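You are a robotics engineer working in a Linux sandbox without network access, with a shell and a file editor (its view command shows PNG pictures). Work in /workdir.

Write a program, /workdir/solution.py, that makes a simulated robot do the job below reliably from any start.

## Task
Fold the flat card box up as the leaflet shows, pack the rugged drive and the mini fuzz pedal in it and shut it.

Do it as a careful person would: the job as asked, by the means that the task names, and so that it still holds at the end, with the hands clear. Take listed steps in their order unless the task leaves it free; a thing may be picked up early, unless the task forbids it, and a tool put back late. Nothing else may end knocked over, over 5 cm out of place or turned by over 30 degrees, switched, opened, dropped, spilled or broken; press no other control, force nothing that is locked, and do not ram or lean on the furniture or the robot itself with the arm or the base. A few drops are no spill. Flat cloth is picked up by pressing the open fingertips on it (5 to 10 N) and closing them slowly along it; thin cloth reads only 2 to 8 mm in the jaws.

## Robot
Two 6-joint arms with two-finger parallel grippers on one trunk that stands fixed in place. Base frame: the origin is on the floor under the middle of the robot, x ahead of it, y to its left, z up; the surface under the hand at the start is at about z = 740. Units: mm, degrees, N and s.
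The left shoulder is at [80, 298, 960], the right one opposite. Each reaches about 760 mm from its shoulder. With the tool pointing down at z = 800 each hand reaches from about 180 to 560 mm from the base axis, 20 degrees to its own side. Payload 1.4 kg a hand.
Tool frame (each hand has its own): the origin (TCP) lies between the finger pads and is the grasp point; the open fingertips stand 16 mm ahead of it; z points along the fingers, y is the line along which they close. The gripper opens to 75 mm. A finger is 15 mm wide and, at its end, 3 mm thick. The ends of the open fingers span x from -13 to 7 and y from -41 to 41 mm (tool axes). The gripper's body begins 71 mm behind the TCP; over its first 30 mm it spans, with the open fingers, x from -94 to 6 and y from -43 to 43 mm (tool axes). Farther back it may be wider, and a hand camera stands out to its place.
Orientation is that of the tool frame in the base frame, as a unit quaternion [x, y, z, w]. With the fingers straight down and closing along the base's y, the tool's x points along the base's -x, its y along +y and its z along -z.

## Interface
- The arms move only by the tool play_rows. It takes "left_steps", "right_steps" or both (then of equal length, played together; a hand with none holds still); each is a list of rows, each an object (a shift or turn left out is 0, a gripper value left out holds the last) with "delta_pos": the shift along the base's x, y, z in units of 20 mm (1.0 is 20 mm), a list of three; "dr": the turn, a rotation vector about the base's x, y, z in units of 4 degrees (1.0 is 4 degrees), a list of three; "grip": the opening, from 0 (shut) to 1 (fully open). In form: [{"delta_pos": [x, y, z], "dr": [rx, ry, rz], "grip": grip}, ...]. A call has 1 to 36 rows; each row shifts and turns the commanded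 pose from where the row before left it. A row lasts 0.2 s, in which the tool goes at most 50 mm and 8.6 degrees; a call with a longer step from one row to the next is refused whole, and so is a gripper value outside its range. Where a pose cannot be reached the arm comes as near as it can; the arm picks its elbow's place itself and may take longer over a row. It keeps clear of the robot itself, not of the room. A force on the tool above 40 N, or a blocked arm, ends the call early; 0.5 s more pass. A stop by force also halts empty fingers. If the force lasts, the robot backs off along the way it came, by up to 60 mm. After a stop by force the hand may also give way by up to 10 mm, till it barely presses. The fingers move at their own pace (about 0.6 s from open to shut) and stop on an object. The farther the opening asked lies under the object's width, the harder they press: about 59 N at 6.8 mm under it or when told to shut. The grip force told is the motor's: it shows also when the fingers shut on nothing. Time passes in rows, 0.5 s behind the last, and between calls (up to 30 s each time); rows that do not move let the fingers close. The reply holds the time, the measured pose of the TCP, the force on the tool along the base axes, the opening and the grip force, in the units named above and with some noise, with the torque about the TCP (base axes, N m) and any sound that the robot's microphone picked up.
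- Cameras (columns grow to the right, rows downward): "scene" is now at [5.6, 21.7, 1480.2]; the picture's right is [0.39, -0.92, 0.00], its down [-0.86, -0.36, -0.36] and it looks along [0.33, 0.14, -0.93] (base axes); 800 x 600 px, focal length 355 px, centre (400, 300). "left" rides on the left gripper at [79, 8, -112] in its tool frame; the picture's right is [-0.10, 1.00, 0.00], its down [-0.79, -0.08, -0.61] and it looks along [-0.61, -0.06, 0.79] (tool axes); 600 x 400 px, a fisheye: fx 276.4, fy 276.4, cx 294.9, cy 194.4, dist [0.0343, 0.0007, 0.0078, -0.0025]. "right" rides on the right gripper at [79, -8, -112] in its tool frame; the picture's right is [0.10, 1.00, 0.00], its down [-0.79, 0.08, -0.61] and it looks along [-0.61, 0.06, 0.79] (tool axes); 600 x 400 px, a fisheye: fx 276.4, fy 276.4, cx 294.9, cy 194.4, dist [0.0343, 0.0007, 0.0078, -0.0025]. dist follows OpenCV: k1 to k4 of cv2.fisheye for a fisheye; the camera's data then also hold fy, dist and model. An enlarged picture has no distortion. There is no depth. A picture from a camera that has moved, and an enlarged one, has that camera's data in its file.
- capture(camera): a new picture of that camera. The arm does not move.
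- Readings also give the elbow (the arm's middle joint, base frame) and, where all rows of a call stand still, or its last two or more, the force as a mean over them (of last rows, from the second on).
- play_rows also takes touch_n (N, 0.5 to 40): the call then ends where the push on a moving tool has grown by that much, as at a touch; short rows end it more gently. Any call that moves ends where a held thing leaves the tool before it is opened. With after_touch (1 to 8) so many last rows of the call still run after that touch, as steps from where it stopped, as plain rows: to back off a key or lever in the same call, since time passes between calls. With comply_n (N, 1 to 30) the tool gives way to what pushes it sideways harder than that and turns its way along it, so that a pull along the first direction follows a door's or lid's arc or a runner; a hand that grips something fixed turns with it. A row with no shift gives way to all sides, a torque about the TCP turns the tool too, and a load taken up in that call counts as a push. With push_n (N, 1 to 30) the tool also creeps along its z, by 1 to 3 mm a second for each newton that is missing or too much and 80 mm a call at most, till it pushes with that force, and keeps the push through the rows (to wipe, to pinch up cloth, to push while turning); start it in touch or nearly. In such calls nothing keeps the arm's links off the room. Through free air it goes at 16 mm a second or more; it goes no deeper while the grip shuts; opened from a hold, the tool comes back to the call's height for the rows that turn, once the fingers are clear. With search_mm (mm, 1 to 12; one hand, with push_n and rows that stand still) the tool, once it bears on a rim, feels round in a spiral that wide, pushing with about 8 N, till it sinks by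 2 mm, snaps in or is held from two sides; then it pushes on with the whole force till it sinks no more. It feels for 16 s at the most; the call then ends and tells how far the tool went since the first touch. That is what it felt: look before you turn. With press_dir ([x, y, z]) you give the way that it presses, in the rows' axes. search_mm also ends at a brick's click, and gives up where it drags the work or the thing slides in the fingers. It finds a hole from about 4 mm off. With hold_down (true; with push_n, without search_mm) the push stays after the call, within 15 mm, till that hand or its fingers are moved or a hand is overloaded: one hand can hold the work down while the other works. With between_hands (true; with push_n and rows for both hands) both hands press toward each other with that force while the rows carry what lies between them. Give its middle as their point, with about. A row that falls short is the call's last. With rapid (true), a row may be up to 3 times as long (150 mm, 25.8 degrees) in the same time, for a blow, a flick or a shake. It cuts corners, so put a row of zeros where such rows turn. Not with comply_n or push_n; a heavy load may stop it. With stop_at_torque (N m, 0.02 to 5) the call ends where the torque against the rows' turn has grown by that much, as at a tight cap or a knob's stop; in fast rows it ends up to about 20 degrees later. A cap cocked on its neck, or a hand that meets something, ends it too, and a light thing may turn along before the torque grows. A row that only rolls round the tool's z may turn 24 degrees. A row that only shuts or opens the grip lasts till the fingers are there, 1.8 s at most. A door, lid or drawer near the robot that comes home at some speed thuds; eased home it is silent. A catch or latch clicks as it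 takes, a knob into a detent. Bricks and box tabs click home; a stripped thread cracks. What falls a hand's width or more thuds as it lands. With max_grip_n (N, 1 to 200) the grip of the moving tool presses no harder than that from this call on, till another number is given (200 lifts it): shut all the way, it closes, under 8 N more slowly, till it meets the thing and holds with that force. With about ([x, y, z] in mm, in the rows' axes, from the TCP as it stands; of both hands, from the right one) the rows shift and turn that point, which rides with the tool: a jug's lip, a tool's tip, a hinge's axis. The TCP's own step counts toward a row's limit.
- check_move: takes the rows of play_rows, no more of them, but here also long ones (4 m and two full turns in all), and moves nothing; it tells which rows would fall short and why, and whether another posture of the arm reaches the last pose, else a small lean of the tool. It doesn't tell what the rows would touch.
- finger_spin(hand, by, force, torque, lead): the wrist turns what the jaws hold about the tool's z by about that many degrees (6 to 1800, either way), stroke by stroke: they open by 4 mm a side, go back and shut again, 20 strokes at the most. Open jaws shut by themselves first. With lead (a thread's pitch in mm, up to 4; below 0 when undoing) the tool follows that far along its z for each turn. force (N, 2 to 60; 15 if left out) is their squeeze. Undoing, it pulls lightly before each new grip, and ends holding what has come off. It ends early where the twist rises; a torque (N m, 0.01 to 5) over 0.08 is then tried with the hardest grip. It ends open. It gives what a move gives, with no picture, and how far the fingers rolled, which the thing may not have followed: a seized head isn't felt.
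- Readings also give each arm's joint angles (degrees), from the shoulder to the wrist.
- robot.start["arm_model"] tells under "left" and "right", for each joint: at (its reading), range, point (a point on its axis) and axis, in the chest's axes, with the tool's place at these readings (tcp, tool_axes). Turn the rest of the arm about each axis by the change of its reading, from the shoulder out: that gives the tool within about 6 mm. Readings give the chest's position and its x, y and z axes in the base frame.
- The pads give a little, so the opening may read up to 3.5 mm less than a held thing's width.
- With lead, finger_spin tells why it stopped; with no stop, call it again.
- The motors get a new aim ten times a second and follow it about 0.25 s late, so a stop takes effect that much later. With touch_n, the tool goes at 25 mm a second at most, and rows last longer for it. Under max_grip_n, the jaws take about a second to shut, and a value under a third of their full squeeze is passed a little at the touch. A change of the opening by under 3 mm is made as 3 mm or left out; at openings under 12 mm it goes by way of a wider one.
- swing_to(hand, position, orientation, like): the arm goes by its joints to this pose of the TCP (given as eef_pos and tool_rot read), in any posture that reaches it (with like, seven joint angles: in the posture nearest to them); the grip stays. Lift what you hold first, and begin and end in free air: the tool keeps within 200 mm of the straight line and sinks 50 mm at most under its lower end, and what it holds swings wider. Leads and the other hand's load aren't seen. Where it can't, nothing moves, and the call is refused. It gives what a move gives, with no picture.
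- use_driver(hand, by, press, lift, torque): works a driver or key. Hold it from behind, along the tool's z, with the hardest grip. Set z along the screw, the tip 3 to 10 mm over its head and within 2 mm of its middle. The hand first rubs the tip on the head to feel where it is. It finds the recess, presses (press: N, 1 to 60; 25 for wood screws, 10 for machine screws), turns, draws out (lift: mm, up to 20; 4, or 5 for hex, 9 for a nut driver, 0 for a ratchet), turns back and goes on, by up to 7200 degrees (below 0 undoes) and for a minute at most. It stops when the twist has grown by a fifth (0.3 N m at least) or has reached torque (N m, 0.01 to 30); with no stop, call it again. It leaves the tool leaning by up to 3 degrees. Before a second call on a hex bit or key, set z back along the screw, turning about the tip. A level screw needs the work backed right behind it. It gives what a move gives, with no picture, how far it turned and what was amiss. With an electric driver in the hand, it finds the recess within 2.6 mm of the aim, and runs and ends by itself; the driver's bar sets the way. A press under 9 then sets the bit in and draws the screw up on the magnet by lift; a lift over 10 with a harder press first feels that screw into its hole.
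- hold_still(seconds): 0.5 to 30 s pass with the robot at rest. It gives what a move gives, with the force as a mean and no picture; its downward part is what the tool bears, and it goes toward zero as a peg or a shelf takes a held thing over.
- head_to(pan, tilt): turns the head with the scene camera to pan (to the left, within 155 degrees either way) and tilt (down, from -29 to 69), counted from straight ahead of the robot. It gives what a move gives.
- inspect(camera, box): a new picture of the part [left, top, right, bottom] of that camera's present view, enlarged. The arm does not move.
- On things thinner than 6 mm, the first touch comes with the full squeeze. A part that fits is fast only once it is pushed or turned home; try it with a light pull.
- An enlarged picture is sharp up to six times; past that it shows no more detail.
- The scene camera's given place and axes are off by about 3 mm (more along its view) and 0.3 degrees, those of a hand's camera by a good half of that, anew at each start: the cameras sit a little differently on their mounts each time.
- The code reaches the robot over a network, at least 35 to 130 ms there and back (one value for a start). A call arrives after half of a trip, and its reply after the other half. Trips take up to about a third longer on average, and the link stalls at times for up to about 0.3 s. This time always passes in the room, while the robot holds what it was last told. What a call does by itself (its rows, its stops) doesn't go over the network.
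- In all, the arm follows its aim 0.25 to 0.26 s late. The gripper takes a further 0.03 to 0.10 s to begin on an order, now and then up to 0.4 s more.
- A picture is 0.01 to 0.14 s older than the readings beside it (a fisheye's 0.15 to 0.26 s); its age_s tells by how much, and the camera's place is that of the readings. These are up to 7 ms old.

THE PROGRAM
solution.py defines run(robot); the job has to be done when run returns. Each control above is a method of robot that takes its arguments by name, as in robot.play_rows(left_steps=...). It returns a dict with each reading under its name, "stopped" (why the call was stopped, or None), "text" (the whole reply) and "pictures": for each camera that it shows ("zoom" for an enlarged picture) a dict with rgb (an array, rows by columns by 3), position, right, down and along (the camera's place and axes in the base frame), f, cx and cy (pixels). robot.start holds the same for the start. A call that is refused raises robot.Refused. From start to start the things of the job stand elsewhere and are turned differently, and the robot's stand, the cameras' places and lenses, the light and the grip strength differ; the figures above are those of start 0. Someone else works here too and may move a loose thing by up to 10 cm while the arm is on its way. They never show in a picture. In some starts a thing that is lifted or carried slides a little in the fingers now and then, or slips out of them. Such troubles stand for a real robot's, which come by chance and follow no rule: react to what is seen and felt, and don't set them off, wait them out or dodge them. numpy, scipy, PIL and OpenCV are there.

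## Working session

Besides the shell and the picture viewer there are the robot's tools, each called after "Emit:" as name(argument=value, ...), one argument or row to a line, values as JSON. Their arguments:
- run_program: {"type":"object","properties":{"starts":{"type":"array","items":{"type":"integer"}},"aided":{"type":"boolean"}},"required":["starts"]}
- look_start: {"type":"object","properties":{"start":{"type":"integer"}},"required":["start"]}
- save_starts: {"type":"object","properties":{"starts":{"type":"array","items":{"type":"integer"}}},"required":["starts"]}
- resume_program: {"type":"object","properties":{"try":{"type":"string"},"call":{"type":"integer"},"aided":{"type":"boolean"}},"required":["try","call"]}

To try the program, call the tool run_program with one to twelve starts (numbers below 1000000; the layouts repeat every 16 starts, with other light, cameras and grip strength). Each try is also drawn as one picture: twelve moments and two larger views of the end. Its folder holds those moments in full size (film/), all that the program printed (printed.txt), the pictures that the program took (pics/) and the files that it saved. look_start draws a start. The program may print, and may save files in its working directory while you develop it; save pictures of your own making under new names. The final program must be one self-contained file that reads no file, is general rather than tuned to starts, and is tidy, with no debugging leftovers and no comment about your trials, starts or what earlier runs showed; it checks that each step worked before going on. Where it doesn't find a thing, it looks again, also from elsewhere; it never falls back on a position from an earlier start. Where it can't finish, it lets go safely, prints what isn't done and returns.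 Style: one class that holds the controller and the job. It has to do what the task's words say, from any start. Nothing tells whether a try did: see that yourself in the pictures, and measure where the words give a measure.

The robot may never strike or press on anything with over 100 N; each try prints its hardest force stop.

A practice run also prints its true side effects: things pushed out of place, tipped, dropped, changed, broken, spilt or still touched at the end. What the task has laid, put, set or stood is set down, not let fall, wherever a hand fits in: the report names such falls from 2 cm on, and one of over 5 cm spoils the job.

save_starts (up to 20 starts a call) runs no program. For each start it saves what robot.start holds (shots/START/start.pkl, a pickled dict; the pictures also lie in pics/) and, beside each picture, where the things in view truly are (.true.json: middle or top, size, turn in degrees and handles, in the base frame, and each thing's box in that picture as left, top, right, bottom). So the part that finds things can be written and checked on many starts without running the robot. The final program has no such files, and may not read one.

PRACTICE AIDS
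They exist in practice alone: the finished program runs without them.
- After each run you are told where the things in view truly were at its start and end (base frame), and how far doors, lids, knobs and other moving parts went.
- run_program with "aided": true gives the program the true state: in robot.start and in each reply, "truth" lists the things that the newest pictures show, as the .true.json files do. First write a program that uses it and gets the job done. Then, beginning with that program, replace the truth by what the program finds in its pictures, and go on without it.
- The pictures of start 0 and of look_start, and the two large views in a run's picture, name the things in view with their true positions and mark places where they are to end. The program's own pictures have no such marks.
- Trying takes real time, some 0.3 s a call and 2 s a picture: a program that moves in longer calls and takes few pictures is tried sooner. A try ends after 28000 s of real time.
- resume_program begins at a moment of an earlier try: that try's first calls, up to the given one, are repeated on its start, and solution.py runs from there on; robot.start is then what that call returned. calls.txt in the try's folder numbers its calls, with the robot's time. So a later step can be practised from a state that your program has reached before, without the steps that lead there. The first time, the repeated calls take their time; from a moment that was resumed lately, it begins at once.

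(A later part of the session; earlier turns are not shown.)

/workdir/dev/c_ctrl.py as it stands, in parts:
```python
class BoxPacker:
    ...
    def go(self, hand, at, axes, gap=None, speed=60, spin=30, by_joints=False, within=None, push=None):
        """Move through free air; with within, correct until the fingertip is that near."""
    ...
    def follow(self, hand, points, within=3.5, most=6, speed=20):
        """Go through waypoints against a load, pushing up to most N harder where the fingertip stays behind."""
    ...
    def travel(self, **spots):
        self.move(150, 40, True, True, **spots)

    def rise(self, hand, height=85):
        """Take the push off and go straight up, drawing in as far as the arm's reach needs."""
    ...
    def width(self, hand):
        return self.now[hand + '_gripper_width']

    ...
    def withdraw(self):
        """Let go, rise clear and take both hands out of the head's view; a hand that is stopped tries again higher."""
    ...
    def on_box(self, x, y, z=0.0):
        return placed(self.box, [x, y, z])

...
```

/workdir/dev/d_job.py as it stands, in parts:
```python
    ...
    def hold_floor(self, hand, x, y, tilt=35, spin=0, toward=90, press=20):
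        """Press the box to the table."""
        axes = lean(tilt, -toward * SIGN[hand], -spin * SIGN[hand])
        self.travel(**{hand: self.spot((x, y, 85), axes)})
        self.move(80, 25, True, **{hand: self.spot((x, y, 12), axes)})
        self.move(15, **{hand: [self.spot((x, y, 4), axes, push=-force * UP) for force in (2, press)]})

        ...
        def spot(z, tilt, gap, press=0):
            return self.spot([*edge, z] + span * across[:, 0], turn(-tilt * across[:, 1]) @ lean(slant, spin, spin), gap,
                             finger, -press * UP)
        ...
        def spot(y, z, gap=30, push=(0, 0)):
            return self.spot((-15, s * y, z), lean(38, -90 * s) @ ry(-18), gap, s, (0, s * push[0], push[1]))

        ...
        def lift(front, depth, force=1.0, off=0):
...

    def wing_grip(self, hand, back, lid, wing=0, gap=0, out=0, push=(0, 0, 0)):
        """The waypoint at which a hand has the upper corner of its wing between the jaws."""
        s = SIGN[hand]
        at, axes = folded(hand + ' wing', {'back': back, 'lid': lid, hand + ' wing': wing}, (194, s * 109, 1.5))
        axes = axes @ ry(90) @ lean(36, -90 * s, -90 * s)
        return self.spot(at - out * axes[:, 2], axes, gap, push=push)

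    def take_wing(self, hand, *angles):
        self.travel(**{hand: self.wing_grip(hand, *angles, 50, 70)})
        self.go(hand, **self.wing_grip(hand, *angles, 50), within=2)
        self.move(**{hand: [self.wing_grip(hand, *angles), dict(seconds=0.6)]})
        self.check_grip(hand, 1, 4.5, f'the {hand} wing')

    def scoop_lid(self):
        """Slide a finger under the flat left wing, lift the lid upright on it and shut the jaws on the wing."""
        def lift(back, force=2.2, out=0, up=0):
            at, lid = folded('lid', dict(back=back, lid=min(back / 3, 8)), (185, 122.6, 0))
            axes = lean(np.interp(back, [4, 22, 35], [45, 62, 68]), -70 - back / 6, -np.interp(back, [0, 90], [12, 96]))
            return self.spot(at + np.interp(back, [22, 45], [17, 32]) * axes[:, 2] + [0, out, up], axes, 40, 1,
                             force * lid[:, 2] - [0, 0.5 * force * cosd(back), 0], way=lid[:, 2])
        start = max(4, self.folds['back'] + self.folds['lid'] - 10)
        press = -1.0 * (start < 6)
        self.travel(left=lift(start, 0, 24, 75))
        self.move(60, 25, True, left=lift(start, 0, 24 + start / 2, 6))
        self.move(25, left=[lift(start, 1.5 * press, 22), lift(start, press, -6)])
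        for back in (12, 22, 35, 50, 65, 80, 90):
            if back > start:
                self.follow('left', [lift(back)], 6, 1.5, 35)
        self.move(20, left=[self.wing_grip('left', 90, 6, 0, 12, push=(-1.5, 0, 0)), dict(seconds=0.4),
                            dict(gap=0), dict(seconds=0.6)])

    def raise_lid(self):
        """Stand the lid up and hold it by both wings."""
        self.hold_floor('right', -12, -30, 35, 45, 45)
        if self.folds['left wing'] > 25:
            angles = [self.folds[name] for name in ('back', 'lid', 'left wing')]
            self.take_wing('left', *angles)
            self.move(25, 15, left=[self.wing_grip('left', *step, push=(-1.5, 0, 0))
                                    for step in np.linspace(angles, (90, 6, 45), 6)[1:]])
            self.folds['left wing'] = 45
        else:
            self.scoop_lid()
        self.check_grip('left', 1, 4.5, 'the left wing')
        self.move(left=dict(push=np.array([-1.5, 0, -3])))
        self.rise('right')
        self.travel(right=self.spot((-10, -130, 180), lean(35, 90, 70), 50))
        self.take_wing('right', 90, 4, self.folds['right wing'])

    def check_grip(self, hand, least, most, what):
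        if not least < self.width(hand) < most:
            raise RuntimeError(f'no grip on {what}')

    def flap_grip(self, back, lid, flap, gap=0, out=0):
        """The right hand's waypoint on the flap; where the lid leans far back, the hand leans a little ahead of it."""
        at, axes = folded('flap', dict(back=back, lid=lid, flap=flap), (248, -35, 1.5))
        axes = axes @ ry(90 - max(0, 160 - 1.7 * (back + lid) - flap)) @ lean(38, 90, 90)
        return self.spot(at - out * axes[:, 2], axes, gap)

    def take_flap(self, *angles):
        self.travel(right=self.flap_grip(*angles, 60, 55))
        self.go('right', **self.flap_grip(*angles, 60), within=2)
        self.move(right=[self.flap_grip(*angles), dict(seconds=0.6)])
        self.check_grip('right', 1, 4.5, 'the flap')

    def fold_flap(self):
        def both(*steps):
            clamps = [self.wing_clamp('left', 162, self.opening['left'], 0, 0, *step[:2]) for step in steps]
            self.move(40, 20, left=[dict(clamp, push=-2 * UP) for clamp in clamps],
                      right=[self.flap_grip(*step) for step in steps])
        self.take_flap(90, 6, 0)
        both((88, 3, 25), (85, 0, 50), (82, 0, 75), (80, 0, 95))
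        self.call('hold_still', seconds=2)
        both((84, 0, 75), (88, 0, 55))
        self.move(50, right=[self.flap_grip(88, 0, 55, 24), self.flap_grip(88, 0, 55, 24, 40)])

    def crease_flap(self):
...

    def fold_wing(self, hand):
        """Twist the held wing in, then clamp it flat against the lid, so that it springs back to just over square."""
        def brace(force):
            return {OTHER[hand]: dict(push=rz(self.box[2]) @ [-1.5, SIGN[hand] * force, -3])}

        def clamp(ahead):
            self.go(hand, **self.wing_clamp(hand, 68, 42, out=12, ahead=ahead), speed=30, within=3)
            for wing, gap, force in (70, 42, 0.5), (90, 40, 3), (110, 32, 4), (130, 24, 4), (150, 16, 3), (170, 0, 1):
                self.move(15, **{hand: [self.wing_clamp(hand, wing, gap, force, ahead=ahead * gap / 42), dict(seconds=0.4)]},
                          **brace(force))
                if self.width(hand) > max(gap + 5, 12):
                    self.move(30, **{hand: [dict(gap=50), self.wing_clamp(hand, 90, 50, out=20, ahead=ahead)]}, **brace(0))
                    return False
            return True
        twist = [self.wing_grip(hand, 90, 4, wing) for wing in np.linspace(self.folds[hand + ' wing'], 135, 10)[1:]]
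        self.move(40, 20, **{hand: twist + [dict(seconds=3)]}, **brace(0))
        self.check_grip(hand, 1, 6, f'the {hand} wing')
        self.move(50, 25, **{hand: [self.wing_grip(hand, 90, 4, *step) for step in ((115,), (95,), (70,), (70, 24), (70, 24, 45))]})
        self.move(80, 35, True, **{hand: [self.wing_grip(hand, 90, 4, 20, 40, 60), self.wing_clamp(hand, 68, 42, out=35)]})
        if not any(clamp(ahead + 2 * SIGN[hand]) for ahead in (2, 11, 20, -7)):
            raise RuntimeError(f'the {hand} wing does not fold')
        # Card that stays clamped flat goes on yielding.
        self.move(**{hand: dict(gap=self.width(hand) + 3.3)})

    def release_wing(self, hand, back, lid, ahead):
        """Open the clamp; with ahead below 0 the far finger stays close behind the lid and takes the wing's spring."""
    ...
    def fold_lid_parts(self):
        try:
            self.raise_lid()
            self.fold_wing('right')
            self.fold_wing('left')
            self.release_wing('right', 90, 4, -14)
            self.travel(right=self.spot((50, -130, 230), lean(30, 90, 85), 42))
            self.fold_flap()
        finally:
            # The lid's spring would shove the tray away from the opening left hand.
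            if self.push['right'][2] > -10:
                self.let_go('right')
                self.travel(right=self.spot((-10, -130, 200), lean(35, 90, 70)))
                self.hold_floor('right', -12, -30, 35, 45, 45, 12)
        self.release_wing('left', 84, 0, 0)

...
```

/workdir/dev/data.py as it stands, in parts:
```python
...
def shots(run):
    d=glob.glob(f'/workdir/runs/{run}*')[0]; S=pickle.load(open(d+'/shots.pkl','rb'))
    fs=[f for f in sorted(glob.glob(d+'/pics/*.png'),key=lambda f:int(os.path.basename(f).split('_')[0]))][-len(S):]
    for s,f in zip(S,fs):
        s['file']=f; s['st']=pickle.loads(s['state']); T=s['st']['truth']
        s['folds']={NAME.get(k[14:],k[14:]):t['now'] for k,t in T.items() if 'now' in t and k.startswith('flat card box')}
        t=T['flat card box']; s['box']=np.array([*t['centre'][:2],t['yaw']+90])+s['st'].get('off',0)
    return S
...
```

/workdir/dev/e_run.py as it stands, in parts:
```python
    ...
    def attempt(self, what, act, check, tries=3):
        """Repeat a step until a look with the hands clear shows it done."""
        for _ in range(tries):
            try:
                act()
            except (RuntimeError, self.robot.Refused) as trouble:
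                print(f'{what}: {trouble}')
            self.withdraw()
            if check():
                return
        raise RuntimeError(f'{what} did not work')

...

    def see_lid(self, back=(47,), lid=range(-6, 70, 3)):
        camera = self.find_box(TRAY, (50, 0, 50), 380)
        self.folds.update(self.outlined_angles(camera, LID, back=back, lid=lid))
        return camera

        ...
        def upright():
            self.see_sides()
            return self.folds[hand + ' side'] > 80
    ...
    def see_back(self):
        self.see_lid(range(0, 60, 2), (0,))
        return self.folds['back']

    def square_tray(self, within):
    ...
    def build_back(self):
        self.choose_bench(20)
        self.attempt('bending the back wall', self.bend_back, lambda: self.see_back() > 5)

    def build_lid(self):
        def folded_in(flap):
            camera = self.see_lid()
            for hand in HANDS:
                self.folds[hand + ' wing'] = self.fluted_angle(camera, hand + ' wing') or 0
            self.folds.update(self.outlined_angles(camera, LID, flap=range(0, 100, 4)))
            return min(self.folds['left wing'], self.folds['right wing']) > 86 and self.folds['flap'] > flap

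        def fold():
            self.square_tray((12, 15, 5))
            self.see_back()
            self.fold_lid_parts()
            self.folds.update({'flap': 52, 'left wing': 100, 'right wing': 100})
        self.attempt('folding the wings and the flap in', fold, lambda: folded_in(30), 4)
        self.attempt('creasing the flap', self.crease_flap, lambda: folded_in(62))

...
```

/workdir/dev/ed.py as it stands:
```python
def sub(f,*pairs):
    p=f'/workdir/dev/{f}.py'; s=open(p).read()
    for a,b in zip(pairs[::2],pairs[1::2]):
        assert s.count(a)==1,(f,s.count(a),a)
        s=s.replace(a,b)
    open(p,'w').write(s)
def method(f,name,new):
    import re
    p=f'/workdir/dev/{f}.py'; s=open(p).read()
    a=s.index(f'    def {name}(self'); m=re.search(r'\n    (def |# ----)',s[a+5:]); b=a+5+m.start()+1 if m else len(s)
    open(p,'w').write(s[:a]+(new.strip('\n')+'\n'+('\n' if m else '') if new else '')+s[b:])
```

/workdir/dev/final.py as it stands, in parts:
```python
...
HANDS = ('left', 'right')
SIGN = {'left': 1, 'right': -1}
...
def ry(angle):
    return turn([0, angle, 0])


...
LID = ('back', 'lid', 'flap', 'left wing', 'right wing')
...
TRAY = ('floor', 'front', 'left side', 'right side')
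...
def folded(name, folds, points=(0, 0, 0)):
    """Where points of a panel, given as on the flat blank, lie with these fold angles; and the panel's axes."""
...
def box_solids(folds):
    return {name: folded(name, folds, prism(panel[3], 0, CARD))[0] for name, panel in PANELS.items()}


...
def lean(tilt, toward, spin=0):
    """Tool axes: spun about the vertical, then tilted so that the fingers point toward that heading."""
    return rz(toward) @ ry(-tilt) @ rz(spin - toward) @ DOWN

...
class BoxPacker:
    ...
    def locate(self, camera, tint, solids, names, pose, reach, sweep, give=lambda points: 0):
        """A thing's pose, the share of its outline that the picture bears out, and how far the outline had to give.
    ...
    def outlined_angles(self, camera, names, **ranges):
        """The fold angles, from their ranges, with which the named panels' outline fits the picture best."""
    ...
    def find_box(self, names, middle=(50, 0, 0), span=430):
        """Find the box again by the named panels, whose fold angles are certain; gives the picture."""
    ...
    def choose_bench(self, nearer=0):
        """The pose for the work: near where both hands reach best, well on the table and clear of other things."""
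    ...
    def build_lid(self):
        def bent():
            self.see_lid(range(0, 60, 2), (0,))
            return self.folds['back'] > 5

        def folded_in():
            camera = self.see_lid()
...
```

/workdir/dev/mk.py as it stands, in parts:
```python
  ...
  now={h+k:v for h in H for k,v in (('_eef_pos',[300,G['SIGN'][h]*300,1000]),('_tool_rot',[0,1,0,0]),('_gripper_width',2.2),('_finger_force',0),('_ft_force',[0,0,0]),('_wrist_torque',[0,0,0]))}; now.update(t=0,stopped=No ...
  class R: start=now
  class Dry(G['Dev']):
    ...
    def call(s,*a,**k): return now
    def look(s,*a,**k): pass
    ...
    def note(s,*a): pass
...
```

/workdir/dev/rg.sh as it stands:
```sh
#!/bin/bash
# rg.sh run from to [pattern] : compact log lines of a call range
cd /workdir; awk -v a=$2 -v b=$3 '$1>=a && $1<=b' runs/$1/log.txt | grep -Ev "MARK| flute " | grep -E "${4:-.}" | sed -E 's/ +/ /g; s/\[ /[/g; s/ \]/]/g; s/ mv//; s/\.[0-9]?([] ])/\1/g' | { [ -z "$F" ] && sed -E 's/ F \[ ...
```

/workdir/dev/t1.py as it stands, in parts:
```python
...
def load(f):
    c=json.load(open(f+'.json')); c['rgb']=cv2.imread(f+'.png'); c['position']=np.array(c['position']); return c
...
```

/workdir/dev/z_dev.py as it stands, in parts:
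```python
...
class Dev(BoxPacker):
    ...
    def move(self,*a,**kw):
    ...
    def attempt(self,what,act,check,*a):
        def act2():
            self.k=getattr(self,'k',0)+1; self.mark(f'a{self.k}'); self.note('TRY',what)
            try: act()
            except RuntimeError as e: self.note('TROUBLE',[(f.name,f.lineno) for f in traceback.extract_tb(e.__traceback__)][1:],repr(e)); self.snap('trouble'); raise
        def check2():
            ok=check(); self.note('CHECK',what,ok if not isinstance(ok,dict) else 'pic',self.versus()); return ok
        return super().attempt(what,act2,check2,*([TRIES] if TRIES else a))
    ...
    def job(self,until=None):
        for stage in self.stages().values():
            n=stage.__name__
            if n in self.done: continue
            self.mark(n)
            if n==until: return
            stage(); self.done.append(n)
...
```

```bash
cd /workdir; cat > /tmp/p2.py <<'EOF'
exec(open('dev/ed.py').read())
method('d_job','wing_grip','''
    def wing_grip(self, hand, back, lid, wing=0, gap=0, out=0, push=(0, 0, 0), slant=36):
        """The waypoint at which a hand has the upper corner of its wing between the jaws."""
        s = SIGN[hand]
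        at, axes = folded(hand + ' wing', {'back': back, 'lid': lid, hand + ' wing': wing}, (194, s * 109, 1.5))
        axes = axes @ ry(90) @ lean(slant, -90 * s, -90 * s)
        return self.spot(at - out * axes[:, 2], axes, gap, push=push)
''')
method('d_job','take_wing','''
    def take_wing(self, hand, angles, out, slant):
        self.travel(**{hand: self.wing_grip(hand, *angles, 50, out, slant=slant)})
        self.go(hand, **self.wing_grip(hand, *angles, 50, slant=slant), within=2)
        self.move(**{hand: [self.wing_grip(hand, *angles, slant=slant), dict(seconds=0.6)]})
        self.check_grip(hand, 1, 4.5, f'the {hand} wing')
''')
sub('d_job','''        self.move(20, left=[self.wing_grip('left', 90, 6, 0, 12, push=(-1.5, 0, 0)), dict(seconds=0.4),
                            dict(gap=0), dict(seconds=0.6)])

''','\n',
'Slide a finger under the flat left wing, lift the lid upright on it and shut the jaws on the wing.','Slide a finger under the flat left wing and lift the lid upright on it.')
method('d_job','raise_lid','''
    def raise_lid(self):
        """Stand the lid up and hold it by both wings; a left wing that is bent already is straightened on the way."""
        self.hold_floor('right', -12, -30, 35, 45, 45)
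        if self.folds['left wing'] > 25:
            angles = [self.folds[name] for name in ('back', 'lid', 'left wing')]
            self.take_wing('left', angles, 40, 60)
            self.move(25, 15, left=[self.wing_grip('left', *step, push=(-1.5, 0, 0), slant=60)
                                    for step in np.linspace(angles, (90, 6, 0), 8)[1:]])
            self.folds['left wing'] = 0
        else:
            self.scoop_lid()
        self.move(20, left=[self.wing_grip('left', 90, 6, 0, 12, push=(-1.5, 0, 0)), dict(seconds=0.4),
                            dict(gap=0), dict(seconds=0.6)])
        self.check_grip('left', 1, 4.5, 'the left wing')
        self.move(left=dict(push=np.array([-1.5, 0, -3])))
        self.rise('right')
        self.travel(right=self.spot((-10, -130, 180), lean(35, 90, 70), 50))
        self.take_wing('right', (90, 4, self.folds['right wing']), 70, 36)
''')
method('d_job','take_flap','''
    def take_flap(self, *angles):
        self.travel(right=self.flap_grip(*angles, 60, 55))
        self.go('right', **self.flap_grip(*angles, 60), within=2)
        self.move(right=[self.flap_grip(*angles), dict(seconds=0.6)])
        self.check_grip('right', 1, 4.5, 'the flap')

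    def track_tray(self):
        """See where the tray has got to while a hand holds its lid upright."""
        solids = box_solids({**self.folds, 'back': 86, 'lid': 4})
        pose, share, _ = self.locate(self.look(self.on_box(0, 0, 20), 380), 'card', solids, TRAY, self.box, 50, 21)
        self.note('tray', pose, share)
        if share > 0.45:
            self.box = pose
''')
sub('d_job',"""        self.take_flap(90, 6, 0)
""","""        self.take_flap(90, 6, self.folds['flap'])
""","""        self.call('hold_still', seconds=2)
        both(""","""        self.call('hold_still', seconds=2)
        self.check_grip('right', 1, 4.5, 'the flap')
        self.folds['flap'] = 52
        both(""",
"""            self.fold_flap()
""","""            self.track_tray()
            self.fold_flap()
""",
"""        self.move(**{hand: dict(gap=self.width(hand) + 3.3)})
""","""        self.move(**{hand: dict(gap=self.width(hand) + 3.3)})
        self.folds[hand + ' wing'] = 98
""")
sub('e_run',"""            camera = self.see_lid()
            for hand in HANDS:""","""            camera = self.see_lid(lid=range(-6, 10, 3)) if self.folds['right wing'] > 25 else self.see_back()
            for hand in HANDS:""",
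"""            self.folds.update(self.outlined_angles(camera, LID, flap=range(0, 100, 4)))
            return min(self.folds['left wing'], self.folds['right wing']) > 86 and self.folds['flap'] > flap""",
"""            if self.folds['flap'] < flap:
                self.folds.update(self.outlined_angles(camera, LID, flap=range(0, 100, 4)))
            return min(self.folds['left wing'], self.folds['right wing']) > 86 and self.folds['flap'] >= flap""",
"""            self.folds.update({'flap': 52, 'left wing': 100, 'right wing': 100})
""","",
"folded_in(30)","folded_in(44)","folded_in(62)","folded_in(68)",
"""        self.see_lid(range(0, 60, 2), (0,))
        return self.folds['back']
""","""        return self.see_lid(range(0, 60, 2), (0,))
""",
"""        self.choose_bench(20)
        self.attempt('bending the back wall', self.bend_back, lambda: self.see_back() > 5)""","""        def bent():
            self.see_back()
            return self.folds['back'] > 5
        self.choose_bench(20)
        self.attempt('bending the back wall', self.bend_back, bent)""",
"""            self.withdraw()
            self.see_lid()

""","""            self.withdraw()
            self.find_box(TRAY, (50, 0, 50), 380)

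""")
sub('e_run',"""self.see_lid(lid=range(-6, 10, 3)) if self.folds['right wing'] > 25 else self.see_back()""","self.see_back()")
EOF
python3 /tmp/p2.py; sed -i 's/  class R: start=now/  class R: start=now; Refused=KeyError/' dev/mk.py
cat > dev/e6.py <<'EOF'
WATCH=dict(take_wing=((60,0,60),420),raise_lid=((60,0,60),420),release_wing=((60,0,60),420),take_flap=((60,0,60),420))
def experiment(d):
    d.done.append('build_back')
    if type(d).__name__=='Dry':
        d.box=np.array([386,72.,0]); d.track_tray=lambda:0; d.fold_lid_parts()
    else: d.build_lid()
EOF
python3 dev/mk.py dev/e6.py 128_start45 a12
```

```text
resume call 434
```

Emit:
resume_program(
  try="128_start45",
  call=434,
  aided=true,
)

```text
start 45: the program ran to its end; ended at 1036 s after 93 calls; force stops 0; side effects: none; picture: runs/130_start45/film.png
truly, at the start (base frame, mm): flat card box middle [332.0, 72.0, 741.0], turned -71.0 degrees; rugged drive middle [481.0, -154.0, 749.0], turned -56.0 degrees; flat card box inside top [333.0, 72.0, 743.0], turned -71.0 degrees; mini fuzz pedal middle [343.0, -172.0, 756.0], turned 107.0 degrees; dust brush middle [500.0, -255.0, 776.0], turned -90.0 degrees; flat card box front wall middle [248.0, 43.0, 741.0], turned to -0.0 degrees (shut 90.0, open 0.0); duster middle [386.0, -344.0, 756.0], its own corners [[372.0, -228.0, 742.0], [313.0, -317.0, 741.0], [302.0, -437.0, 741.0], [453.0, -351.0, 741.0]], 29% lying open; flat card box wall top middle [225.0, 35.0, 741.0], turned to -0.0 degrees (shut 90.0, open 0.0); flat card box inner wall middle [202.0, 27.0, 741.0], turned to -0.0 degrees (shut 90.0, open 0.0); flat card box right front ear middle [283.0, -64.0, 741.0], turned to 0.0 degrees (shut 90.0, open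 0.0); swab tube middle [500.0, -315.0, 780.0], turned -90.0 degrees; flat card box left front ear middle [210.0, 150.0, 741.0], turned to -0.0 degrees (shut 90.0, open 0.0); flat card box left side middle [296.0, 179.0, 741.0], turned to 0.0 degrees (shut 90.0, open 0.0); flat card box right side middle [368.0, -36.0, 741.0], turned to 0.0 degrees (shut 90.0, open 0.0); flat card box back wall middle [415.0, 100.0, 741.0], turned to -0.0 degrees (shut 90.0, open 0.0); flat card box left back ear middle [379.0, 207.0, 741.0], turned to 0.0 degrees (shut 90.0, open 0.0)
truly, at the end (base frame, mm): flat card box middle [387.0, 68.0, 741.0], turned -90.0 degrees; rugged drive middle [481.0, -154.0, 749.0], turned -56.0 degrees; flat card box inside top [389.0, 68.0, 743.0], turned -90.0 degrees; mini fuzz pedal middle [343.0, -172.0, 756.0], turned 107.0 degrees; cleaner bottle cap middle [241.0, -420.0, 748.0], turned 90.0 degrees; folded teal t-shirt middle [365.0, 457.0, 771.0], turned -89.0 degrees; duster middle [386.0, -344.0, 756.0], its own corners [[372.0, -228.0, 742.0], [313.0, -317.0, 741.0], [302.0, -437.0, 741.0], [453.0, -351.0, 741.0]], 29% lying open; folded teal t-shirt middle [373.0, 462.0, 750.0], turned -91.0 degrees; head cleaner bottle middle [495.0, -435.0, 780.0], turned -90.0 degrees; swab tube middle [500.0, -315.0, 780.0], turned -90.0 degrees; flat card box left side middle [387.0, 160.0, 763.0], turned to 89.9 degrees (shut 90.0, open 0.0); dust brush middle [500.0, -255.0, 776.0], turned -90.0 degrees; caddy middle [364.0, -600.0, 766.0], turned -90.0 degrees; flat card box left lid wing middle [511.0, 164.0, 832.0], turned to 56.0 degrees (shut 90.0, open 0.0); flat card box wall top middle [324.0, 68.0, 785.0], turned to 81.2 degrees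 (shut 90.0, open 0.0); flat card box left back ear middle [448.0, 136.0, 763.0], turned to 94.6 degrees (shut 90.0, open 0.0)
truly, parts that move: flat card box front wall turns from 90 (shut) to 0 (open) degrees: -0 at the start, -0 to 89.6 on the way, 89.4 at the end; flat card box wall top turns from 90 (shut) to 0 (open) degrees: -0 at the start, -0 to 81.2 on the way, 81.2 at the end; flat card box inner wall turns from 90 (shut) to 0 (open) degrees: -0 at the start, -0 to 99.4 on the way, 97.8 at the end; flat card box right front ear turns from 90 (shut) to 0 (open) degrees: 0 at the start, 0 to 0 on the way, 0 at the end; flat card box left front ear turns from 90 (shut) to 0 (open) degrees: -0 at the start, -0 to -0 on the way, -0 at the end; flat card box left side turns from 90 (shut) to 0 (open) degrees: 0 at the start, 0 to 90 on the way, 89.9 at the end; flat card box right side turns from 90 (shut) to 0 (open) degrees: 0 at the start, 0 to 90 on the way, 89.9 at the end; flat card box back wall turns from 90 (shut) to 0 (open) degrees: -0 at the start, -0 to 90.9 on the way, 45.4 at the end
folding the wings and the flap in: no grip on the left wing
folding the wings and the flap in: no grip on the left wing
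folding the wings and the flap in: no grip on the left wing
folding the wings and the flap in: no grip on the left wing
EXC
```

```bash
cd /workdir; W=260 dev/rg.sh $(ls runs | tail -1) 0 1000 "SNAP|CHECK|TROUBLE|EXC|CLEAR|STOP|take_|raise_lid|release|tray" | sed -E 's/(CHECK.*)ls=.*(B=.*)/\1\2/'
```

```text
441 take_tray l [-62 27 15] err [1 -2 1] w 8.7
443 release_tray l [-64 30 13] err [-1 0 -0] w 30.2
455 take_wing l [133 86 110] err [-2 2 0] w 2.0
456 SNAP B=47 lw=100 ls=90 L=-2 fl=-5 rw=100 box=[386, 68, 741],0,t0
457 raise_lid l [58 118 121] err [0 9 -6] w 2.0
458 SNAP B=89 lw=4 L=6 box=[387, 67, 741],0,t0
459 raise_lid l [45 110 124] err [-12 1 -4] w 0.0
460 SNAP B=44 lw=56 L=2
460 TROUBLE [('fold', 1714), ('fold_lid_parts', 1461), ('raise_lid', 1365), ('check_grip', 1373)] RuntimeError('no grip on the left wing')
461 SNAP trouble 
466 CHECK folding the wings and the flap in False B=44/30 L=2/0 fl=-5/16 lw=56/0 rw=100/101 box [389 71 -0] err [3 4 -0] t0
480 raise_lid l [45 110 126] err [-12 1 -2] w 0.0
481 SNAP B=45 lb=95 L=6 box=[387, 68, 741],0,t0
481 TROUBLE [('fold', 1714), ('fold_lid_parts', 1461), ('raise_lid', 1365), ('check_grip', 1373)] RuntimeError('no grip on the left wing')
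482 SNAP trouble 
487 CHECK folding the wings and the flap in False B=45/32 L=6/0 fl=-5/16 lw=56/0 rw=100/101 box [389 71 -0] err [2 4 -0] t0
500 raise_lid l [42 111 123] err [-15 2 -5] w 0.0
501 SNAP L=8
501 TROUBLE [('fold', 1714), ('fold_lid_parts', 1461), ('raise_lid', 1365), ('check_grip', 1373)] RuntimeError('no grip on the left wing')
502 SNAP trouble 
507 CHECK folding the wings and the flap in False B=45/34 L=8/0 fl=-5/12 lw=56/0 rw=100/101 box [389 71 -0] err [2 3 -0] t0
520 raise_lid l [45 110 126] err [-12 1 -2] w 0.0
521 SNAP 
521 TROUBLE [('fold', 1714), ('fold_lid_parts', 1461), ('raise_lid', 1365), ('check_grip', 1373)] RuntimeError('no grip on the left wing')
522 SNAP trouble 
527 CHECK folding the wings and the flap in False B=45/34 L=8/0 fl=-5/12 lw=56/0 rw=100/101 box [390 72 -0] err [3 4 -0] t0
527 EXC [('experiment', 1882), ('build_lid', 1715), ('attempt', 1834), ('attempt', 1560)] RuntimeError('folding the wings and the flap in did not work')
```

```bash
cd /workdir; cat > /tmp/p3.py <<'EOF'
exec(open('dev/ed.py').read())
sub('d_job','''                self.follow('left', [lift(back)], 6, 1.5, 35)
''','''                self.follow('left', [lift(back)], 6, 1.5, 35)
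        self.move(20, left=[self.wing_grip('left', 90, 6, 0, 12, push=(-1.5, 0, 0)), dict(seconds=0.4),
                            dict(gap=0), dict(seconds=0.6)])
''',
'Slide a finger under the flat left wing and lift the lid upright on it.','Slide a finger under the flat left wing, lift the lid upright on it and shut the jaws on the wing.')
method('d_job','raise_lid','''
    def raise_lid(self):
        """Stand the lid up and hold it by both wings; gives the slant of the left hand's grip."""
        self.hold_floor('right', -12, -30, 35, 45, 45)
        if self.folds['left wing'] > 25:
            slant, angles = 60, [self.folds[name] for name in ('back', 'lid', 'left wing')]
            self.take_wing('left', angles, 40, slant)
            self.move(25, 15, left=[self.wing_grip('left', *step, push=(-1.5, 0, 0), slant=slant)
                                    for step in np.linspace(angles, (90, 6, 50), 8)[1:]])
            self.folds['left wing'] = 50
        else:
            slant = 36
            self.scoop_lid()
        self.check_grip('left', 1, 4.5, 'the left wing')
        self.folds['back'] = BACK_AT_REST
        self.move(left=dict(push=np.array([-1.5, 0, -3])))
        self.rise('right')
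        self.travel(right=self.spot((-10, -130, 180), lean(35, 90, 70), 50))
        self.take_wing('right', (90, 4, self.folds['right wing']), 70, 36)
        return slant
''')
sub('d_job',"def fold_wing(self, hand):","def fold_wing(self, hand, slant=36):",
"""        twist = [self.wing_grip(hand, 90, 4, wing) for wing in np.linspace(self.folds[hand + ' wing'], 135, 10)[1:]]
""","""
        def grip(*step):
            return self.wing_grip(hand, 90, 4, *step, slant=slant)
        twist = [grip(wing) for wing in np.linspace(self.folds[hand + ' wing'], 135, 10)[1:]]
""",
"""[self.wing_grip(hand, 90, 4, *step) for step in ((115,), (95,), (70,), (70, 24), (70, 24, 45))]""","""[grip(115), grip(95), grip(70), grip(70, 24), grip(70, 24, 45)]""",
"""            self.raise_lid()
            self.fold_wing('right')
            self.fold_wing('left')""","""            slant = self.raise_lid()
            self.fold_wing('right')
            self.fold_wing('left', slant)""")
sub('e_run',"def see_lid(self, back=(47,)","def see_lid(self, back=(BACK_AT_REST,)",
"""        return self.see_lid(range(0, 60, 2), (0,))
""","""        \"\"\"Look at the lid, still straight; a back wall that has once stood upright rests at a known angle.\"\"\"
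        if self.folds['back'] > 40:
            return self.see_lid(lid=range(-6, 10, 3))
        return self.see_lid(range(0, 60, 2), (0,))
""")
EOF
python3 /tmp/p3.py; grep -n "^[A-Z_]* =" dev/b_card.py
```

```text
35:PANELS = blank_panels()
36:LID = ('back', 'lid', 'flap', 'left wing', 'right wing')
37:FRONT = ('front', 'top', 'inner', 'left tab', 'right tab')
38:TRAY = ('floor', 'front', 'left side', 'right side')
39:FLUTE = 7.66
40:ITEMS = {'drive': (95, 53, 17), 'pedal': (92, 40, 20)}
116:BENCH = np.array([398.0, 72, 0])
117:RIM = prism(both_sides([(64, 92.9), (-67.7, 92.9)]), 44, 45)
118:OVER_THINGS = 100
119:ELBOW_ROOM = prism(both_sides([(125, 150), (45, 195), (0, 195), (-45, 195), (-125, 150)]), 0)
121:VIEWS = ((0, 70, 130, 20, 0, 0), (20, 70, 80, 25, -25, 80), (40, 20, 70, 40, 0, 0), (0, 0, 80, 30, 15, -80),
```

```bash
cd /workdir; sed -i 's/^FLUTE = 7.66$/FLUTE = 7.66\nBACK_AT_REST = 47/' dev/b_card.py; python3 dev/mk.py dev/e6.py 128_start45 a12
```

```text
resume call 434
DRY clear [(3, 3, 7), (-2, 3, 7)] ('fold_wing', 1450)
```

Emit:
resume_program(
  try="128_start45",
  call=434,
  aided=true,
)

```text
start 45: the program ran to its end; ended at 1082 s after 117 calls; force stops 0; side effects: none; picture: runs/131_start45/film.png
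truly, at the start (base frame, mm): flat card box middle [332.0, 72.0, 741.0], turned -71.0 degrees; rugged drive middle [481.0, -154.0, 749.0], turned -56.0 degrees; flat card box inside top [333.0, 72.0, 743.0], turned -71.0 degrees; mini fuzz pedal middle [343.0, -172.0, 756.0], turned 107.0 degrees; dust brush middle [500.0, -255.0, 776.0], turned -90.0 degrees; flat card box front wall middle [248.0, 43.0, 741.0], turned to -0.0 degrees (shut 90.0, open 0.0); duster middle [386.0, -344.0, 756.0], its own corners [[372.0, -228.0, 742.0], [313.0, -317.0, 741.0], [302.0, -437.0, 741.0], [453.0, -351.0, 741.0]], 29% lying open; flat card box wall top middle [225.0, 35.0, 741.0], turned to -0.0 degrees (shut 90.0, open 0.0); flat card box inner wall middle [202.0, 27.0, 741.0], turned to -0.0 degrees (shut 90.0, open 0.0); flat card box right front ear middle [283.0, -64.0, 741.0], turned to 0.0 degrees (shut 90.0, open 0.0); swab tube middle [500.0, -315.0, 780.0], turned -90.0 degrees; flat card box left front ear middle [210.0, 150.0, 741.0], turned to -0.0 degrees (shut 90.0, open 0.0); flat card box left side middle [296.0, 179.0, 741.0], turned to 0.0 degrees (shut 90.0, open 0.0); flat card box right side middle [368.0, -36.0, 741.0], turned to 0.0 degrees (shut 90.0, open 0.0); flat card box back wall middle [415.0, 100.0, 741.0], turned to -0.0 degrees (shut 90.0, open 0.0); flat card box left back ear middle [379.0, 207.0, 741.0], turned to 0.0 degrees (shut 90.0, open 0.0)
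truly, at the end (base frame, mm): flat card box middle [389.0, 68.0, 741.0], turned -90.0 degrees; rugged drive middle [481.0, -154.0, 749.0], turned -56.0 degrees; flat card box inside top [390.0, 69.0, 743.0], turned -90.0 degrees; mini fuzz pedal middle [343.0, -172.0, 756.0], turned 107.0 degrees; cleaner bottle cap middle [241.0, -420.0, 748.0], turned 90.0 degrees; folded teal t-shirt middle [365.0, 457.0, 771.0], turned -89.0 degrees; duster middle [386.0, -344.0, 756.0], its own corners [[372.0, -228.0, 742.0], [313.0, -317.0, 741.0], [302.0, -437.0, 741.0], [453.0, -351.0, 741.0]], 29% lying open; folded teal t-shirt middle [373.0, 462.0, 750.0], turned -91.0 degrees; head cleaner bottle middle [495.0, -435.0, 780.0], turned -90.0 degrees; swab tube middle [500.0, -315.0, 780.0], turned -90.0 degrees; flat card box left side middle [388.0, 160.0, 763.0], turned to 89.9 degrees (shut 90.0, open 0.0); dust brush middle [500.0, -255.0, 776.0], turned -90.0 degrees; caddy middle [364.0, -600.0, 766.0], turned -90.0 degrees; flat card box wall top middle [325.0, 68.0, 785.0], turned to 82.2 degrees (shut 90.0, open 0.0); flat card box left back ear middle [450.0, 136.0, 763.0], turned to 93.7 degrees (shut 90.0, open 0.0); flat card box front wall middle [322.0, 68.0, 763.0], turned to 89.4 degrees (shut 90.0, open 0.0)
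truly, parts that move: flat card box front wall turns from 90 (shut) to 0 (open) degrees: -0 at the start, -0 to 90 on the way, 89.4 at the end; flat card box wall top turns from 90 (shut) to 0 (open) degrees: -0 at the start, -0 to 82.6 on the way, 82.2 at the end; flat card box inner wall turns from 90 (shut) to 0 (open) degrees: -0 at the start, -0 to 98.8 on the way, 96.7 at the end; flat card box right front ear turns from 90 (shut) to 0 (open) degrees: 0 at the start, 0 to 0 on the way, 0 at the end; flat card box left front ear turns from 90 (shut) to 0 (open) degrees: -0 at the start, -0 to -0 on the way, -0 at the end; flat card box left side turns from 90 (shut) to 0 (open) degrees: 0 at the start, 0 to 90 on the way, 89.9 at the end; flat card box right side turns from 90 (shut) to 0 (open) degrees: 0 at the start, 0 to 90 on the way, 89.9 at the end; flat card box back wall turns from 90 (shut) to 0 (open) degrees: -0 at the start, -0 to 86.3 on the way, 43.5 at the end
```

```bash
cd /workdir; W=260 dev/rg.sh $(ls runs | tail -1) 0 1000 "SNAP|CHECK|TROUBLE|EXC|CLEAR|STOP|take_|raise_lid|release|tray" | sed -E 's/(CHECK.*)ls=.*(B=.*)/\1\2/'
```

```text
441 take_tray l [-62 28 14] err [0 -1 0] w 8.7
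443 release_tray l [-65 30 13] err [-2 0 -1] w 30.2
456 take_wing l [132 85 111] err [-1 1 0] w 1.7
457 SNAP B=44 I=97 lw=102 ls=90 L=2 fl=-5 rw=100 T=82 box=[386, 67, 741],0,t0
458 raise_lid l [40 108 123] err [-0 6 -2] w 1.7
459 SNAP B=85 lw=56 L=6
460 raise_lid l [40 108 122] err w 1.7
461 SNAP B=84 L=8
466 take_wing r [38 -82 127] err [-0 0 0] w 2.0
467 SNAP B=83 L=10 rw=97
475 STOPPED stopped in row 5 (right hand): the held thing left the tool; the commanded pose is now the measured one
479 CLEAR [(3, 3, 7), (-2, 3, 7)]
493 release_wing r [47 -122 113] err [-0 -0 -3] w 49.6
494 SNAP B=81 lw=143 L=9 fl=-3 rb=97 rw=102 box=[371, 44, 742],2,t0
496 tray [374 48 2] 0.7
499 STOPPED stopped in row 5 (left hand): the held thing left the tool; the commanded pose is now the measured one
500 take_flap r [59 -36 185] err [8 -1 3] w 2.0
501 SNAP B=86 lw=106 L=11 fl=4 rw=101 box=[380, 40, 743],1,t1
511 release_wing l [78 121 114] err [-1 -1 -1] w 50.5
512 SNAP B=40 lw=98 L=1 fl=51 box=[323, 33, 741],1,t0
518 CHECK folding the wings and the flap in True B=40/47 L=1/-6 fl=51/52 lw=98/101 rw=101/100 box [325 38 0] err [2 5 -0] t0
528 take_tray l [-62 29 13] err [0 -0 -0] w 8.7
539 take_flap r [184 -34 124] err [-3 0 -4] w 2.0
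540 SNAP B=36 F=90 I=98 L=2 fl=91 box=[388, 67, 742],0,t0
544 release_tray l [-62 31 12] err [1 1 -1] w 29.6
551 CHECK creasing the flap True B=36/47 L=2/3 fl=91/74 lw=98/98 rw=101/104 box [391 72 0] err [2 4 0] t0
```

```bash
cd /workdir; F=1 W=120 dev/rg.sh 131_start45 467 545 | grep -v " go r\| go l"; python3 - <<'EOF'
import pickle
S=pickle.load(open('/workdir/runs/131_start45/shots.pkl','rb'))
import glob
P=sorted(glob.glob('/workdir/runs/131_start45/pics/*.png'))
print([(s['n'],p.split('/')[-1]) for s,p in zip(S,P)], len(S),len(P))
EOF
```

```text
467 SNAP B=83 L=10 rw=97
468 fold_wing l [37 104 122] err F [2 0 -0] w 1.7
468 fold_wing r [45 -70 127] err [-0 0 -0] F [-7 -11 -0] w 2.0
469 fold_wing r [16 -103 161] err [3 -0 -0] F [7 4 -0] w 23.8
470 fold_wing r [59 -139 112] err [-1 -3 -3] F [-7 -0 1] w 40.9
472 clamp l [36 103 121] err F [-1 1 0] w 1.7
472 clamp r [60 -100 116] err [-0 0 -0] F [-8 -4 1] w 40.9
473 clamp l [34 99 121] err F [0 2 6] w 1.7
473 clamp r [55 -86 118] err [-1 6 1] F [3 -1 2] w 40.9
474 clamp l [32 97 121] err F [-0 2 7] w 1.7
474 clamp r [49 -72 119] err [-5 11 3] F [3 -0 2] w 32.2
475 STOPPED stopped in row 5 (right hand): the held thing left the tool; the commanded pose is now the measured one
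476 clamp l [29 91 121] err F [0 2 5] w 1.7
476 clamp r [52 -66 122] err [-1 9 5] F [-6 -5 1] w 24.4
477 clamp l [28 90 121] err F [1 3 6] w 1.7
477 clamp r [56 -62 121] err [-0 7 5] F [-10 -5 1] w 15.4
478 clamp l [29 92 120] err F [0 0 8] w 1.7
478 clamp r [56 -62 121] err [0 4 5] F [-7 -5 2] w 7.5
479 fold_wing r [56 -62 120] err F [-6 -5 2] w 10.7
479 CLEAR [(3, 3, 7), (-2, 3, 7)]
480 TEXT ['left hand out of reach, approached as far as the arm can: row 27 (row 27: the arm would meet the other arm; s
482 fold_wing l [43 58 124] err [-2 -12 -3] F [-0 -1 0] w 1.7
482 fold_wing r [52 -60 113] err F [-5 -2 2] w 10.7
483 fold_wing l [4 107 148] err [2 -0 1] F [7 -1 -2] w 23.5
484 fold_wing l [60 136 111] err [-0 0 -5] F [-6 -4 -0] w 40.3
486 clamp l [63 99 118] err [-1 -1 1] F [9 3 -1] w 40.3
486 clamp r [48 -61 112] err F [-0 2 1] w 10.7
487 clamp l [59 85 118] err [-1 -6 2] F [9 3 -2] w 40.3
487 clamp r [47 -58 111] err F [-4 -3 3] w 10.7
488 clamp l [55 76 119] err [-2 -7 3] F [9 4 -1] w 31.3
488 clamp r [47 -58 111] err F [-5 -5 3] w 10.7
489 clamp l [56 73 120] err [-0 -2 3] F [9 5 -1] w 24.4
489 clamp r [46 -58 110] err F [-5 -4 2] w 10.7
490 clamp l [58 70 120] err [0 -0 3] F [5 5 0] w 16.2
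490 clamp r [46 -59 109] err F [-5 -3 3] w 10.7
491 clamp l [53 67 119] err [-2 1 3] F [9 5 0] w 2.9
491 clamp r [47 -62 108] err F [-6 -2 2] w 10.7
492 fold_wing l [53 67 119] err F [8 4 0] w 6.4
493 release_wing r [47 -122 113] err [-0 -0 -3] F [8 4 -3] w 49.6
494 SNAP B=81 lw=143 L=9 fl=-3 rb=97 rw=102 box=[371, 44, 742],2,t0
495 travel r [50 -131 227] err [0 -1 -2] F [-10 -5 -6] w 41.8
496 tray [374 48 2] 0.7
497 travel r [41 -68 225] err [-2 0 0] F [7 3 2] w 59.7
499 STOPPED stopped in row 5 (left hand): the held thing left the tool; the commanded pose is now the measured one
500 take_flap r [59 -36 185] err [8 -1 3] F [9 4 2] w 2.0
501 SNAP B=86 lw=106 L=11 fl=4 rw=101 box=[380, 40, 743],1,t1
502 both l [95 80 105] err [14 12 -10] F [-8 0 0] w 6.1
502 both r [83 -42 166] err [3 -7 0] F [-4 -7 7] w 2.0
504 both l [61 80 101] err [-3 12 -15] F [9 2 -2] w 5.8
504 both r [64 -41 175] err [4 -6 -1] F [-0 -0 -1] w 2.0
505 fold_flap r [36 -57 196] err [1 2 1] F [4 5 -2] w 24.1
506 let_go r [34 -56 194] err F [-0 -1 0] w 58.9
507 travel r [-9 -130 201] err [0 -0 1] F [-8 -1 -2] w 0.0
508 travel r [-13 -30 81] err [-1 -0 -3] F [1 0 3] w 0.0
509 hold_floor r [-14 -31 9] err [-2 -1 -2] F [-0 0 4] w 0.0
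510 hold_floor r [-17 -32 4] err [-5 -2 0] F [-5 -4 19] w 0.0
511 release_wing l [78 121 114] err [-1 -1 -1] F [-9 -3 1] w 50.5
512 SNAP B=40 lw=98 L=1 fl=51 box=[323, 33, 741],1,t0
513 let_go l [77 120 115] err F [-0 -0 0] w 75.1
514 rise l [77 119 115] err [-0 -0 -0] F [0 0 -0] w 75.1
515 park l [-107 336 220] err [0 -0 0] F [6 0 2] w 75.1
516 rise r [-16 -28 110] err [3 2 0] F [0 -0 -5] w 0.0
517 park r [-146 -419 222] err [-1 2 2] F [-1 2 -5] w 0.0
518 box [325 38 0] 0.5
518 CHECK folding the wings and the flap in True ls=90/89 rs=90/89 lf=90/82 rf=90/76 lb=94/95 rb=97/99 F=89/89 T=82/85 I
518 TRY creasing the flap
519 travel l [-66 30 78] err [-2 0 -0] F [0 0 5] w 29.9
523 straddle_wall l [-65 31 23] err [-1 1 -0] F [0 1 4] w 29.9
528 take_tray l [-62 29 13] err [0 -0 -0] F [-0 -1 -1] w 8.7
533 crease_flap l [-65 32 12] err [-2 2 -2] F [-4 0 3] w 8.7
534 travel r [157 -69 156] err [-2 -0 -5] F [-8 -5 0] w 60.0
539 take_flap r [184 -34 124] err [-3 0 -4] F [6 3 -0] w 2.0
540 SNAP B=36 F=90 I=98 L=2 fl=91 box=[388, 67, 742],0,t0
541 crease_flap r [172 -35 107] err [-2 -0 -6] F [-7 -3 7] w 2.0
543 crease_flap r [146 -58 165] err [-1 4 -1] F [8 6 -1] w 29.9
544 release_tray l [-62 31 12] err [1 1 -1] F [-0 0 -1] w 29.6
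545 let_go l [-62 31 12] err F [1 -0 0] w 64.7
[(447, '488_zoom.png'), (448, '501_zoom.png'), (457, '502_zoom.png'), (459, '511_zoom.png'), (461, '514_zoom.png'), (467, '516_zoom.png'), (494, '522_zoom.png'), (496, '550_zoom.png'), (501, '552_zoom.png'), (512, '557_zoom.png'), (518, '569_zoom.png'), (540, '575_zoom.png'), (551, '598_zoom.png')] 13 14
```

```bash
cd /workdir; cat > dev/e6.py <<'EOF'
WATCH=dict(release_wing=((60,0,60),420),take_flap=((60,0,60),420))
def experiment(d):
    d.done.append('build_back')
    d.job()
EOF
NODRY=1 python3 dev/mk.py dev/e6.py 128_start45 a11
```

```text
resume call 366
```

Emit:
resume_program(
  try="128_start45",
  call=366,
  aided=true,
)

```text
start 45: the program ran to its end; ended at 1075 s after 178 calls; force stops 1, the hardest at 40 N; side effects: none; picture: runs/132_start45/film.png
truly, at the start (base frame, mm): flat card box middle [332.0, 72.0, 741.0], turned -71.0 degrees; rugged drive middle [481.0, -154.0, 749.0], turned -56.0 degrees; flat card box inside top [333.0, 72.0, 743.0], turned -71.0 degrees; mini fuzz pedal middle [343.0, -172.0, 756.0], turned 107.0 degrees; dust brush middle [500.0, -255.0, 776.0], turned -90.0 degrees; flat card box front wall middle [248.0, 43.0, 741.0], turned to -0.0 degrees (shut 90.0, open 0.0); duster middle [386.0, -344.0, 756.0], its own corners [[372.0, -228.0, 742.0], [313.0, -317.0, 741.0], [302.0, -437.0, 741.0], [453.0, -351.0, 741.0]], 29% lying open; flat card box wall top middle [225.0, 35.0, 741.0], turned to -0.0 degrees (shut 90.0, open 0.0); flat card box inner wall middle [202.0, 27.0, 741.0], turned to -0.0 degrees (shut 90.0, open 0.0); flat card box right front ear middle [283.0, -64.0, 741.0], turned to 0.0 degrees (shut 90.0, open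 0.0); swab tube middle [500.0, -315.0, 780.0], turned -90.0 degrees; flat card box left front ear middle [210.0, 150.0, 741.0], turned to -0.0 degrees (shut 90.0, open 0.0); flat card box left side middle [296.0, 179.0, 741.0], turned to 0.0 degrees (shut 90.0, open 0.0); flat card box right side middle [368.0, -36.0, 741.0], turned to 0.0 degrees (shut 90.0, open 0.0); flat card box back wall middle [415.0, 100.0, 741.0], turned to -0.0 degrees (shut 90.0, open 0.0); flat card box left back ear middle [379.0, 207.0, 741.0], turned to 0.0 degrees (shut 90.0, open 0.0)
truly, at the end (base frame, mm): flat card box middle [383.0, 73.0, 741.0], turned -86.0 degrees; rugged drive middle [388.0, 101.0, 752.0], turned -87.0 degrees; flat card box inside top [385.0, 73.0, 743.0], turned -86.0 degrees; mini fuzz pedal middle [391.0, 34.0, 759.0], turned 94.0 degrees; cleaner bottle cap middle [241.0, -420.0, 748.0], turned 90.0 degrees; folded teal t-shirt middle [365.0, 457.0, 771.0], turned -89.0 degrees; duster middle [386.0, -344.0, 756.0], its own corners [[372.0, -228.0, 742.0], [313.0, -317.0, 741.0], [302.0, -437.0, 741.0], [453.0, -351.0, 741.0]], 29% lying open; folded teal t-shirt middle [373.0, 462.0, 750.0], turned -91.0 degrees; head cleaner bottle middle [495.0, -435.0, 780.0], turned -90.0 degrees; flat card box left side middle [377.0, 164.0, 763.0], turned to 89.9 degrees (shut 90.0, open 0.0); swab tube middle [500.0, -315.0, 780.0], turned -90.0 degrees; flat card box left lid wing middle [382.0, 159.0, 768.0], turned to 95.6 degrees (shut 90.0, open 0.0); flat card box left front ear middle [315.0, 133.0, 763.0], turned to 89.5 degrees (shut 90.0, open 0.0); dust brush middle [500.0, -255.0, 776.0], turned -90.0 degrees; caddy middle [364.0, -600.0, 766.0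], turned -90.0 degrees; flat card box wall top middle [320.0, 69.0, 785.0], turned to 87.6 degrees (shut 90.0, open 0.0)
truly, parts that move: flat card box front wall turns from 90 (shut) to 0 (open) degrees: -0 at the start, -0.2 to 91.5 on the way, 89.3 at the end; flat card box wall top turns from 90 (shut) to 0 (open) degrees: -0 at the start, -0 to 98.4 on the way, 87.6 at the end; flat card box inner wall turns from 90 (shut) to 0 (open) degrees: -0 at the start, -0 to 110.4 on the way, 91.4 at the end; flat card box right front ear turns from 90 (shut) to 0 (open) degrees: 0 at the start, -71.5 to 132.2 on the way, 89.5 at the end; flat card box left front ear turns from 90 (shut) to 0 (open) degrees: -0 at the start, -69.7 to 141.6 on the way, 89.5 at the end; flat card box left side turns from 90 (shut) to 0 (open) degrees: 0 at the start, 0 to 158 on the way, 89.9 at the end; flat card box right side turns from 90 (shut) to 0 (open) degrees: 0 at the start, 0 to 158.6 on the way, 89.9 at the end; flat card box back wall turns from 90 (shut) to 0 (open) degrees: -0 at the start, -0 to 90.8 on the way, 87.1 at the end
```

```bash
cd /workdir; W=260 dev/rg.sh $(ls runs | tail -1) 0 1000 "SNAP|CHECK|TROUBLE|EXC|CLEAR|STOP|take_|both|release| tray" | sed -E 's/(CHECK.*)ls=.*(B=.*)/\1\2/'
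```

```text
394 take_wing r [62 -109 126] err [1 -0 -2] w 2.0
419 release_wing r [47 -121 115] err [-0 0 -1] w 49.9
420 SNAP B=82 lb=94 lf=90 lw=163 ls=90 L=10 fl=-4 rb=98 rf=90 rw=97 rs=90 T=81 box=[370, 66, 742],2,t0
422 tray [372 69 2] 0.7
425 take_flap r [58 -34 183] err [6 0 1] w 2.0
426 SNAP B=87 F=89 I=98 lw=165 fl=0 rb=97 box=[377, 67, 743],1,t1
427 both l [89 71 112] err [7 3 -3] w 9.6
427 both r [82 -37 166] err [2 -2 0] w 2.0
429 both l [69 74 114] err [3 6 -2] w 9.3
429 both r [62 -34 179] err [2 0 2] w 2.0
430 STOPPED stopped in row 4 (left hand): the held thing left the tool; the commanded pose is now the measured one
435 STOPPED stopped in row 3 (left hand): the held thing left the tool; the commanded pose is now the measured one
438 release_wing l [78 121 113] err [-1 -0 -2] w 49.9
439 SNAP B=45 lw=96 L=2 box=[363, 65, 741],3,t0
445 CHECK folding the wings and the flap in True B=45/47 L=2/0 fl=-0/52 lw=96/94 rw=97/99 box [365 68 3] err [3 3 0] t0
451 take_tray l [-63 29 13] err [0 -0 -0] w 8.7
459 take_flap r [175 -36 134] err [-2 -1 -3] w 2.0
460 SNAP F=90 I=99 L=3 fl=79 T=82 box=[387, 68, 742],0,t0
464 release_tray l [-61 31 13] err [1 1 -0] w 30.2
471 CHECK creasing the flap True B=45/47 L=3/3 fl=79/74 lw=96/95 rw=97/96 box [392 73 0] err [3 3 -0] t0
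495 CHECK packing the drive True B=39/47 L=13/3 fl=70/74 lw=96/95 rw=96/96 box [392 73 0] err [3 3 -0] t0
516 CHECK packing the pedal True B=39/47 L=13/3 fl=70/74 lw=96/95 rw=96/96 box [392 73 0] err [3 3 -0] t0
544 CHECK shutting the lid True B=87/88 L=93/90 fl=86/86 lw=96/95 rw=96/96 box [386 76 3] err [3 3 -0] t0
```

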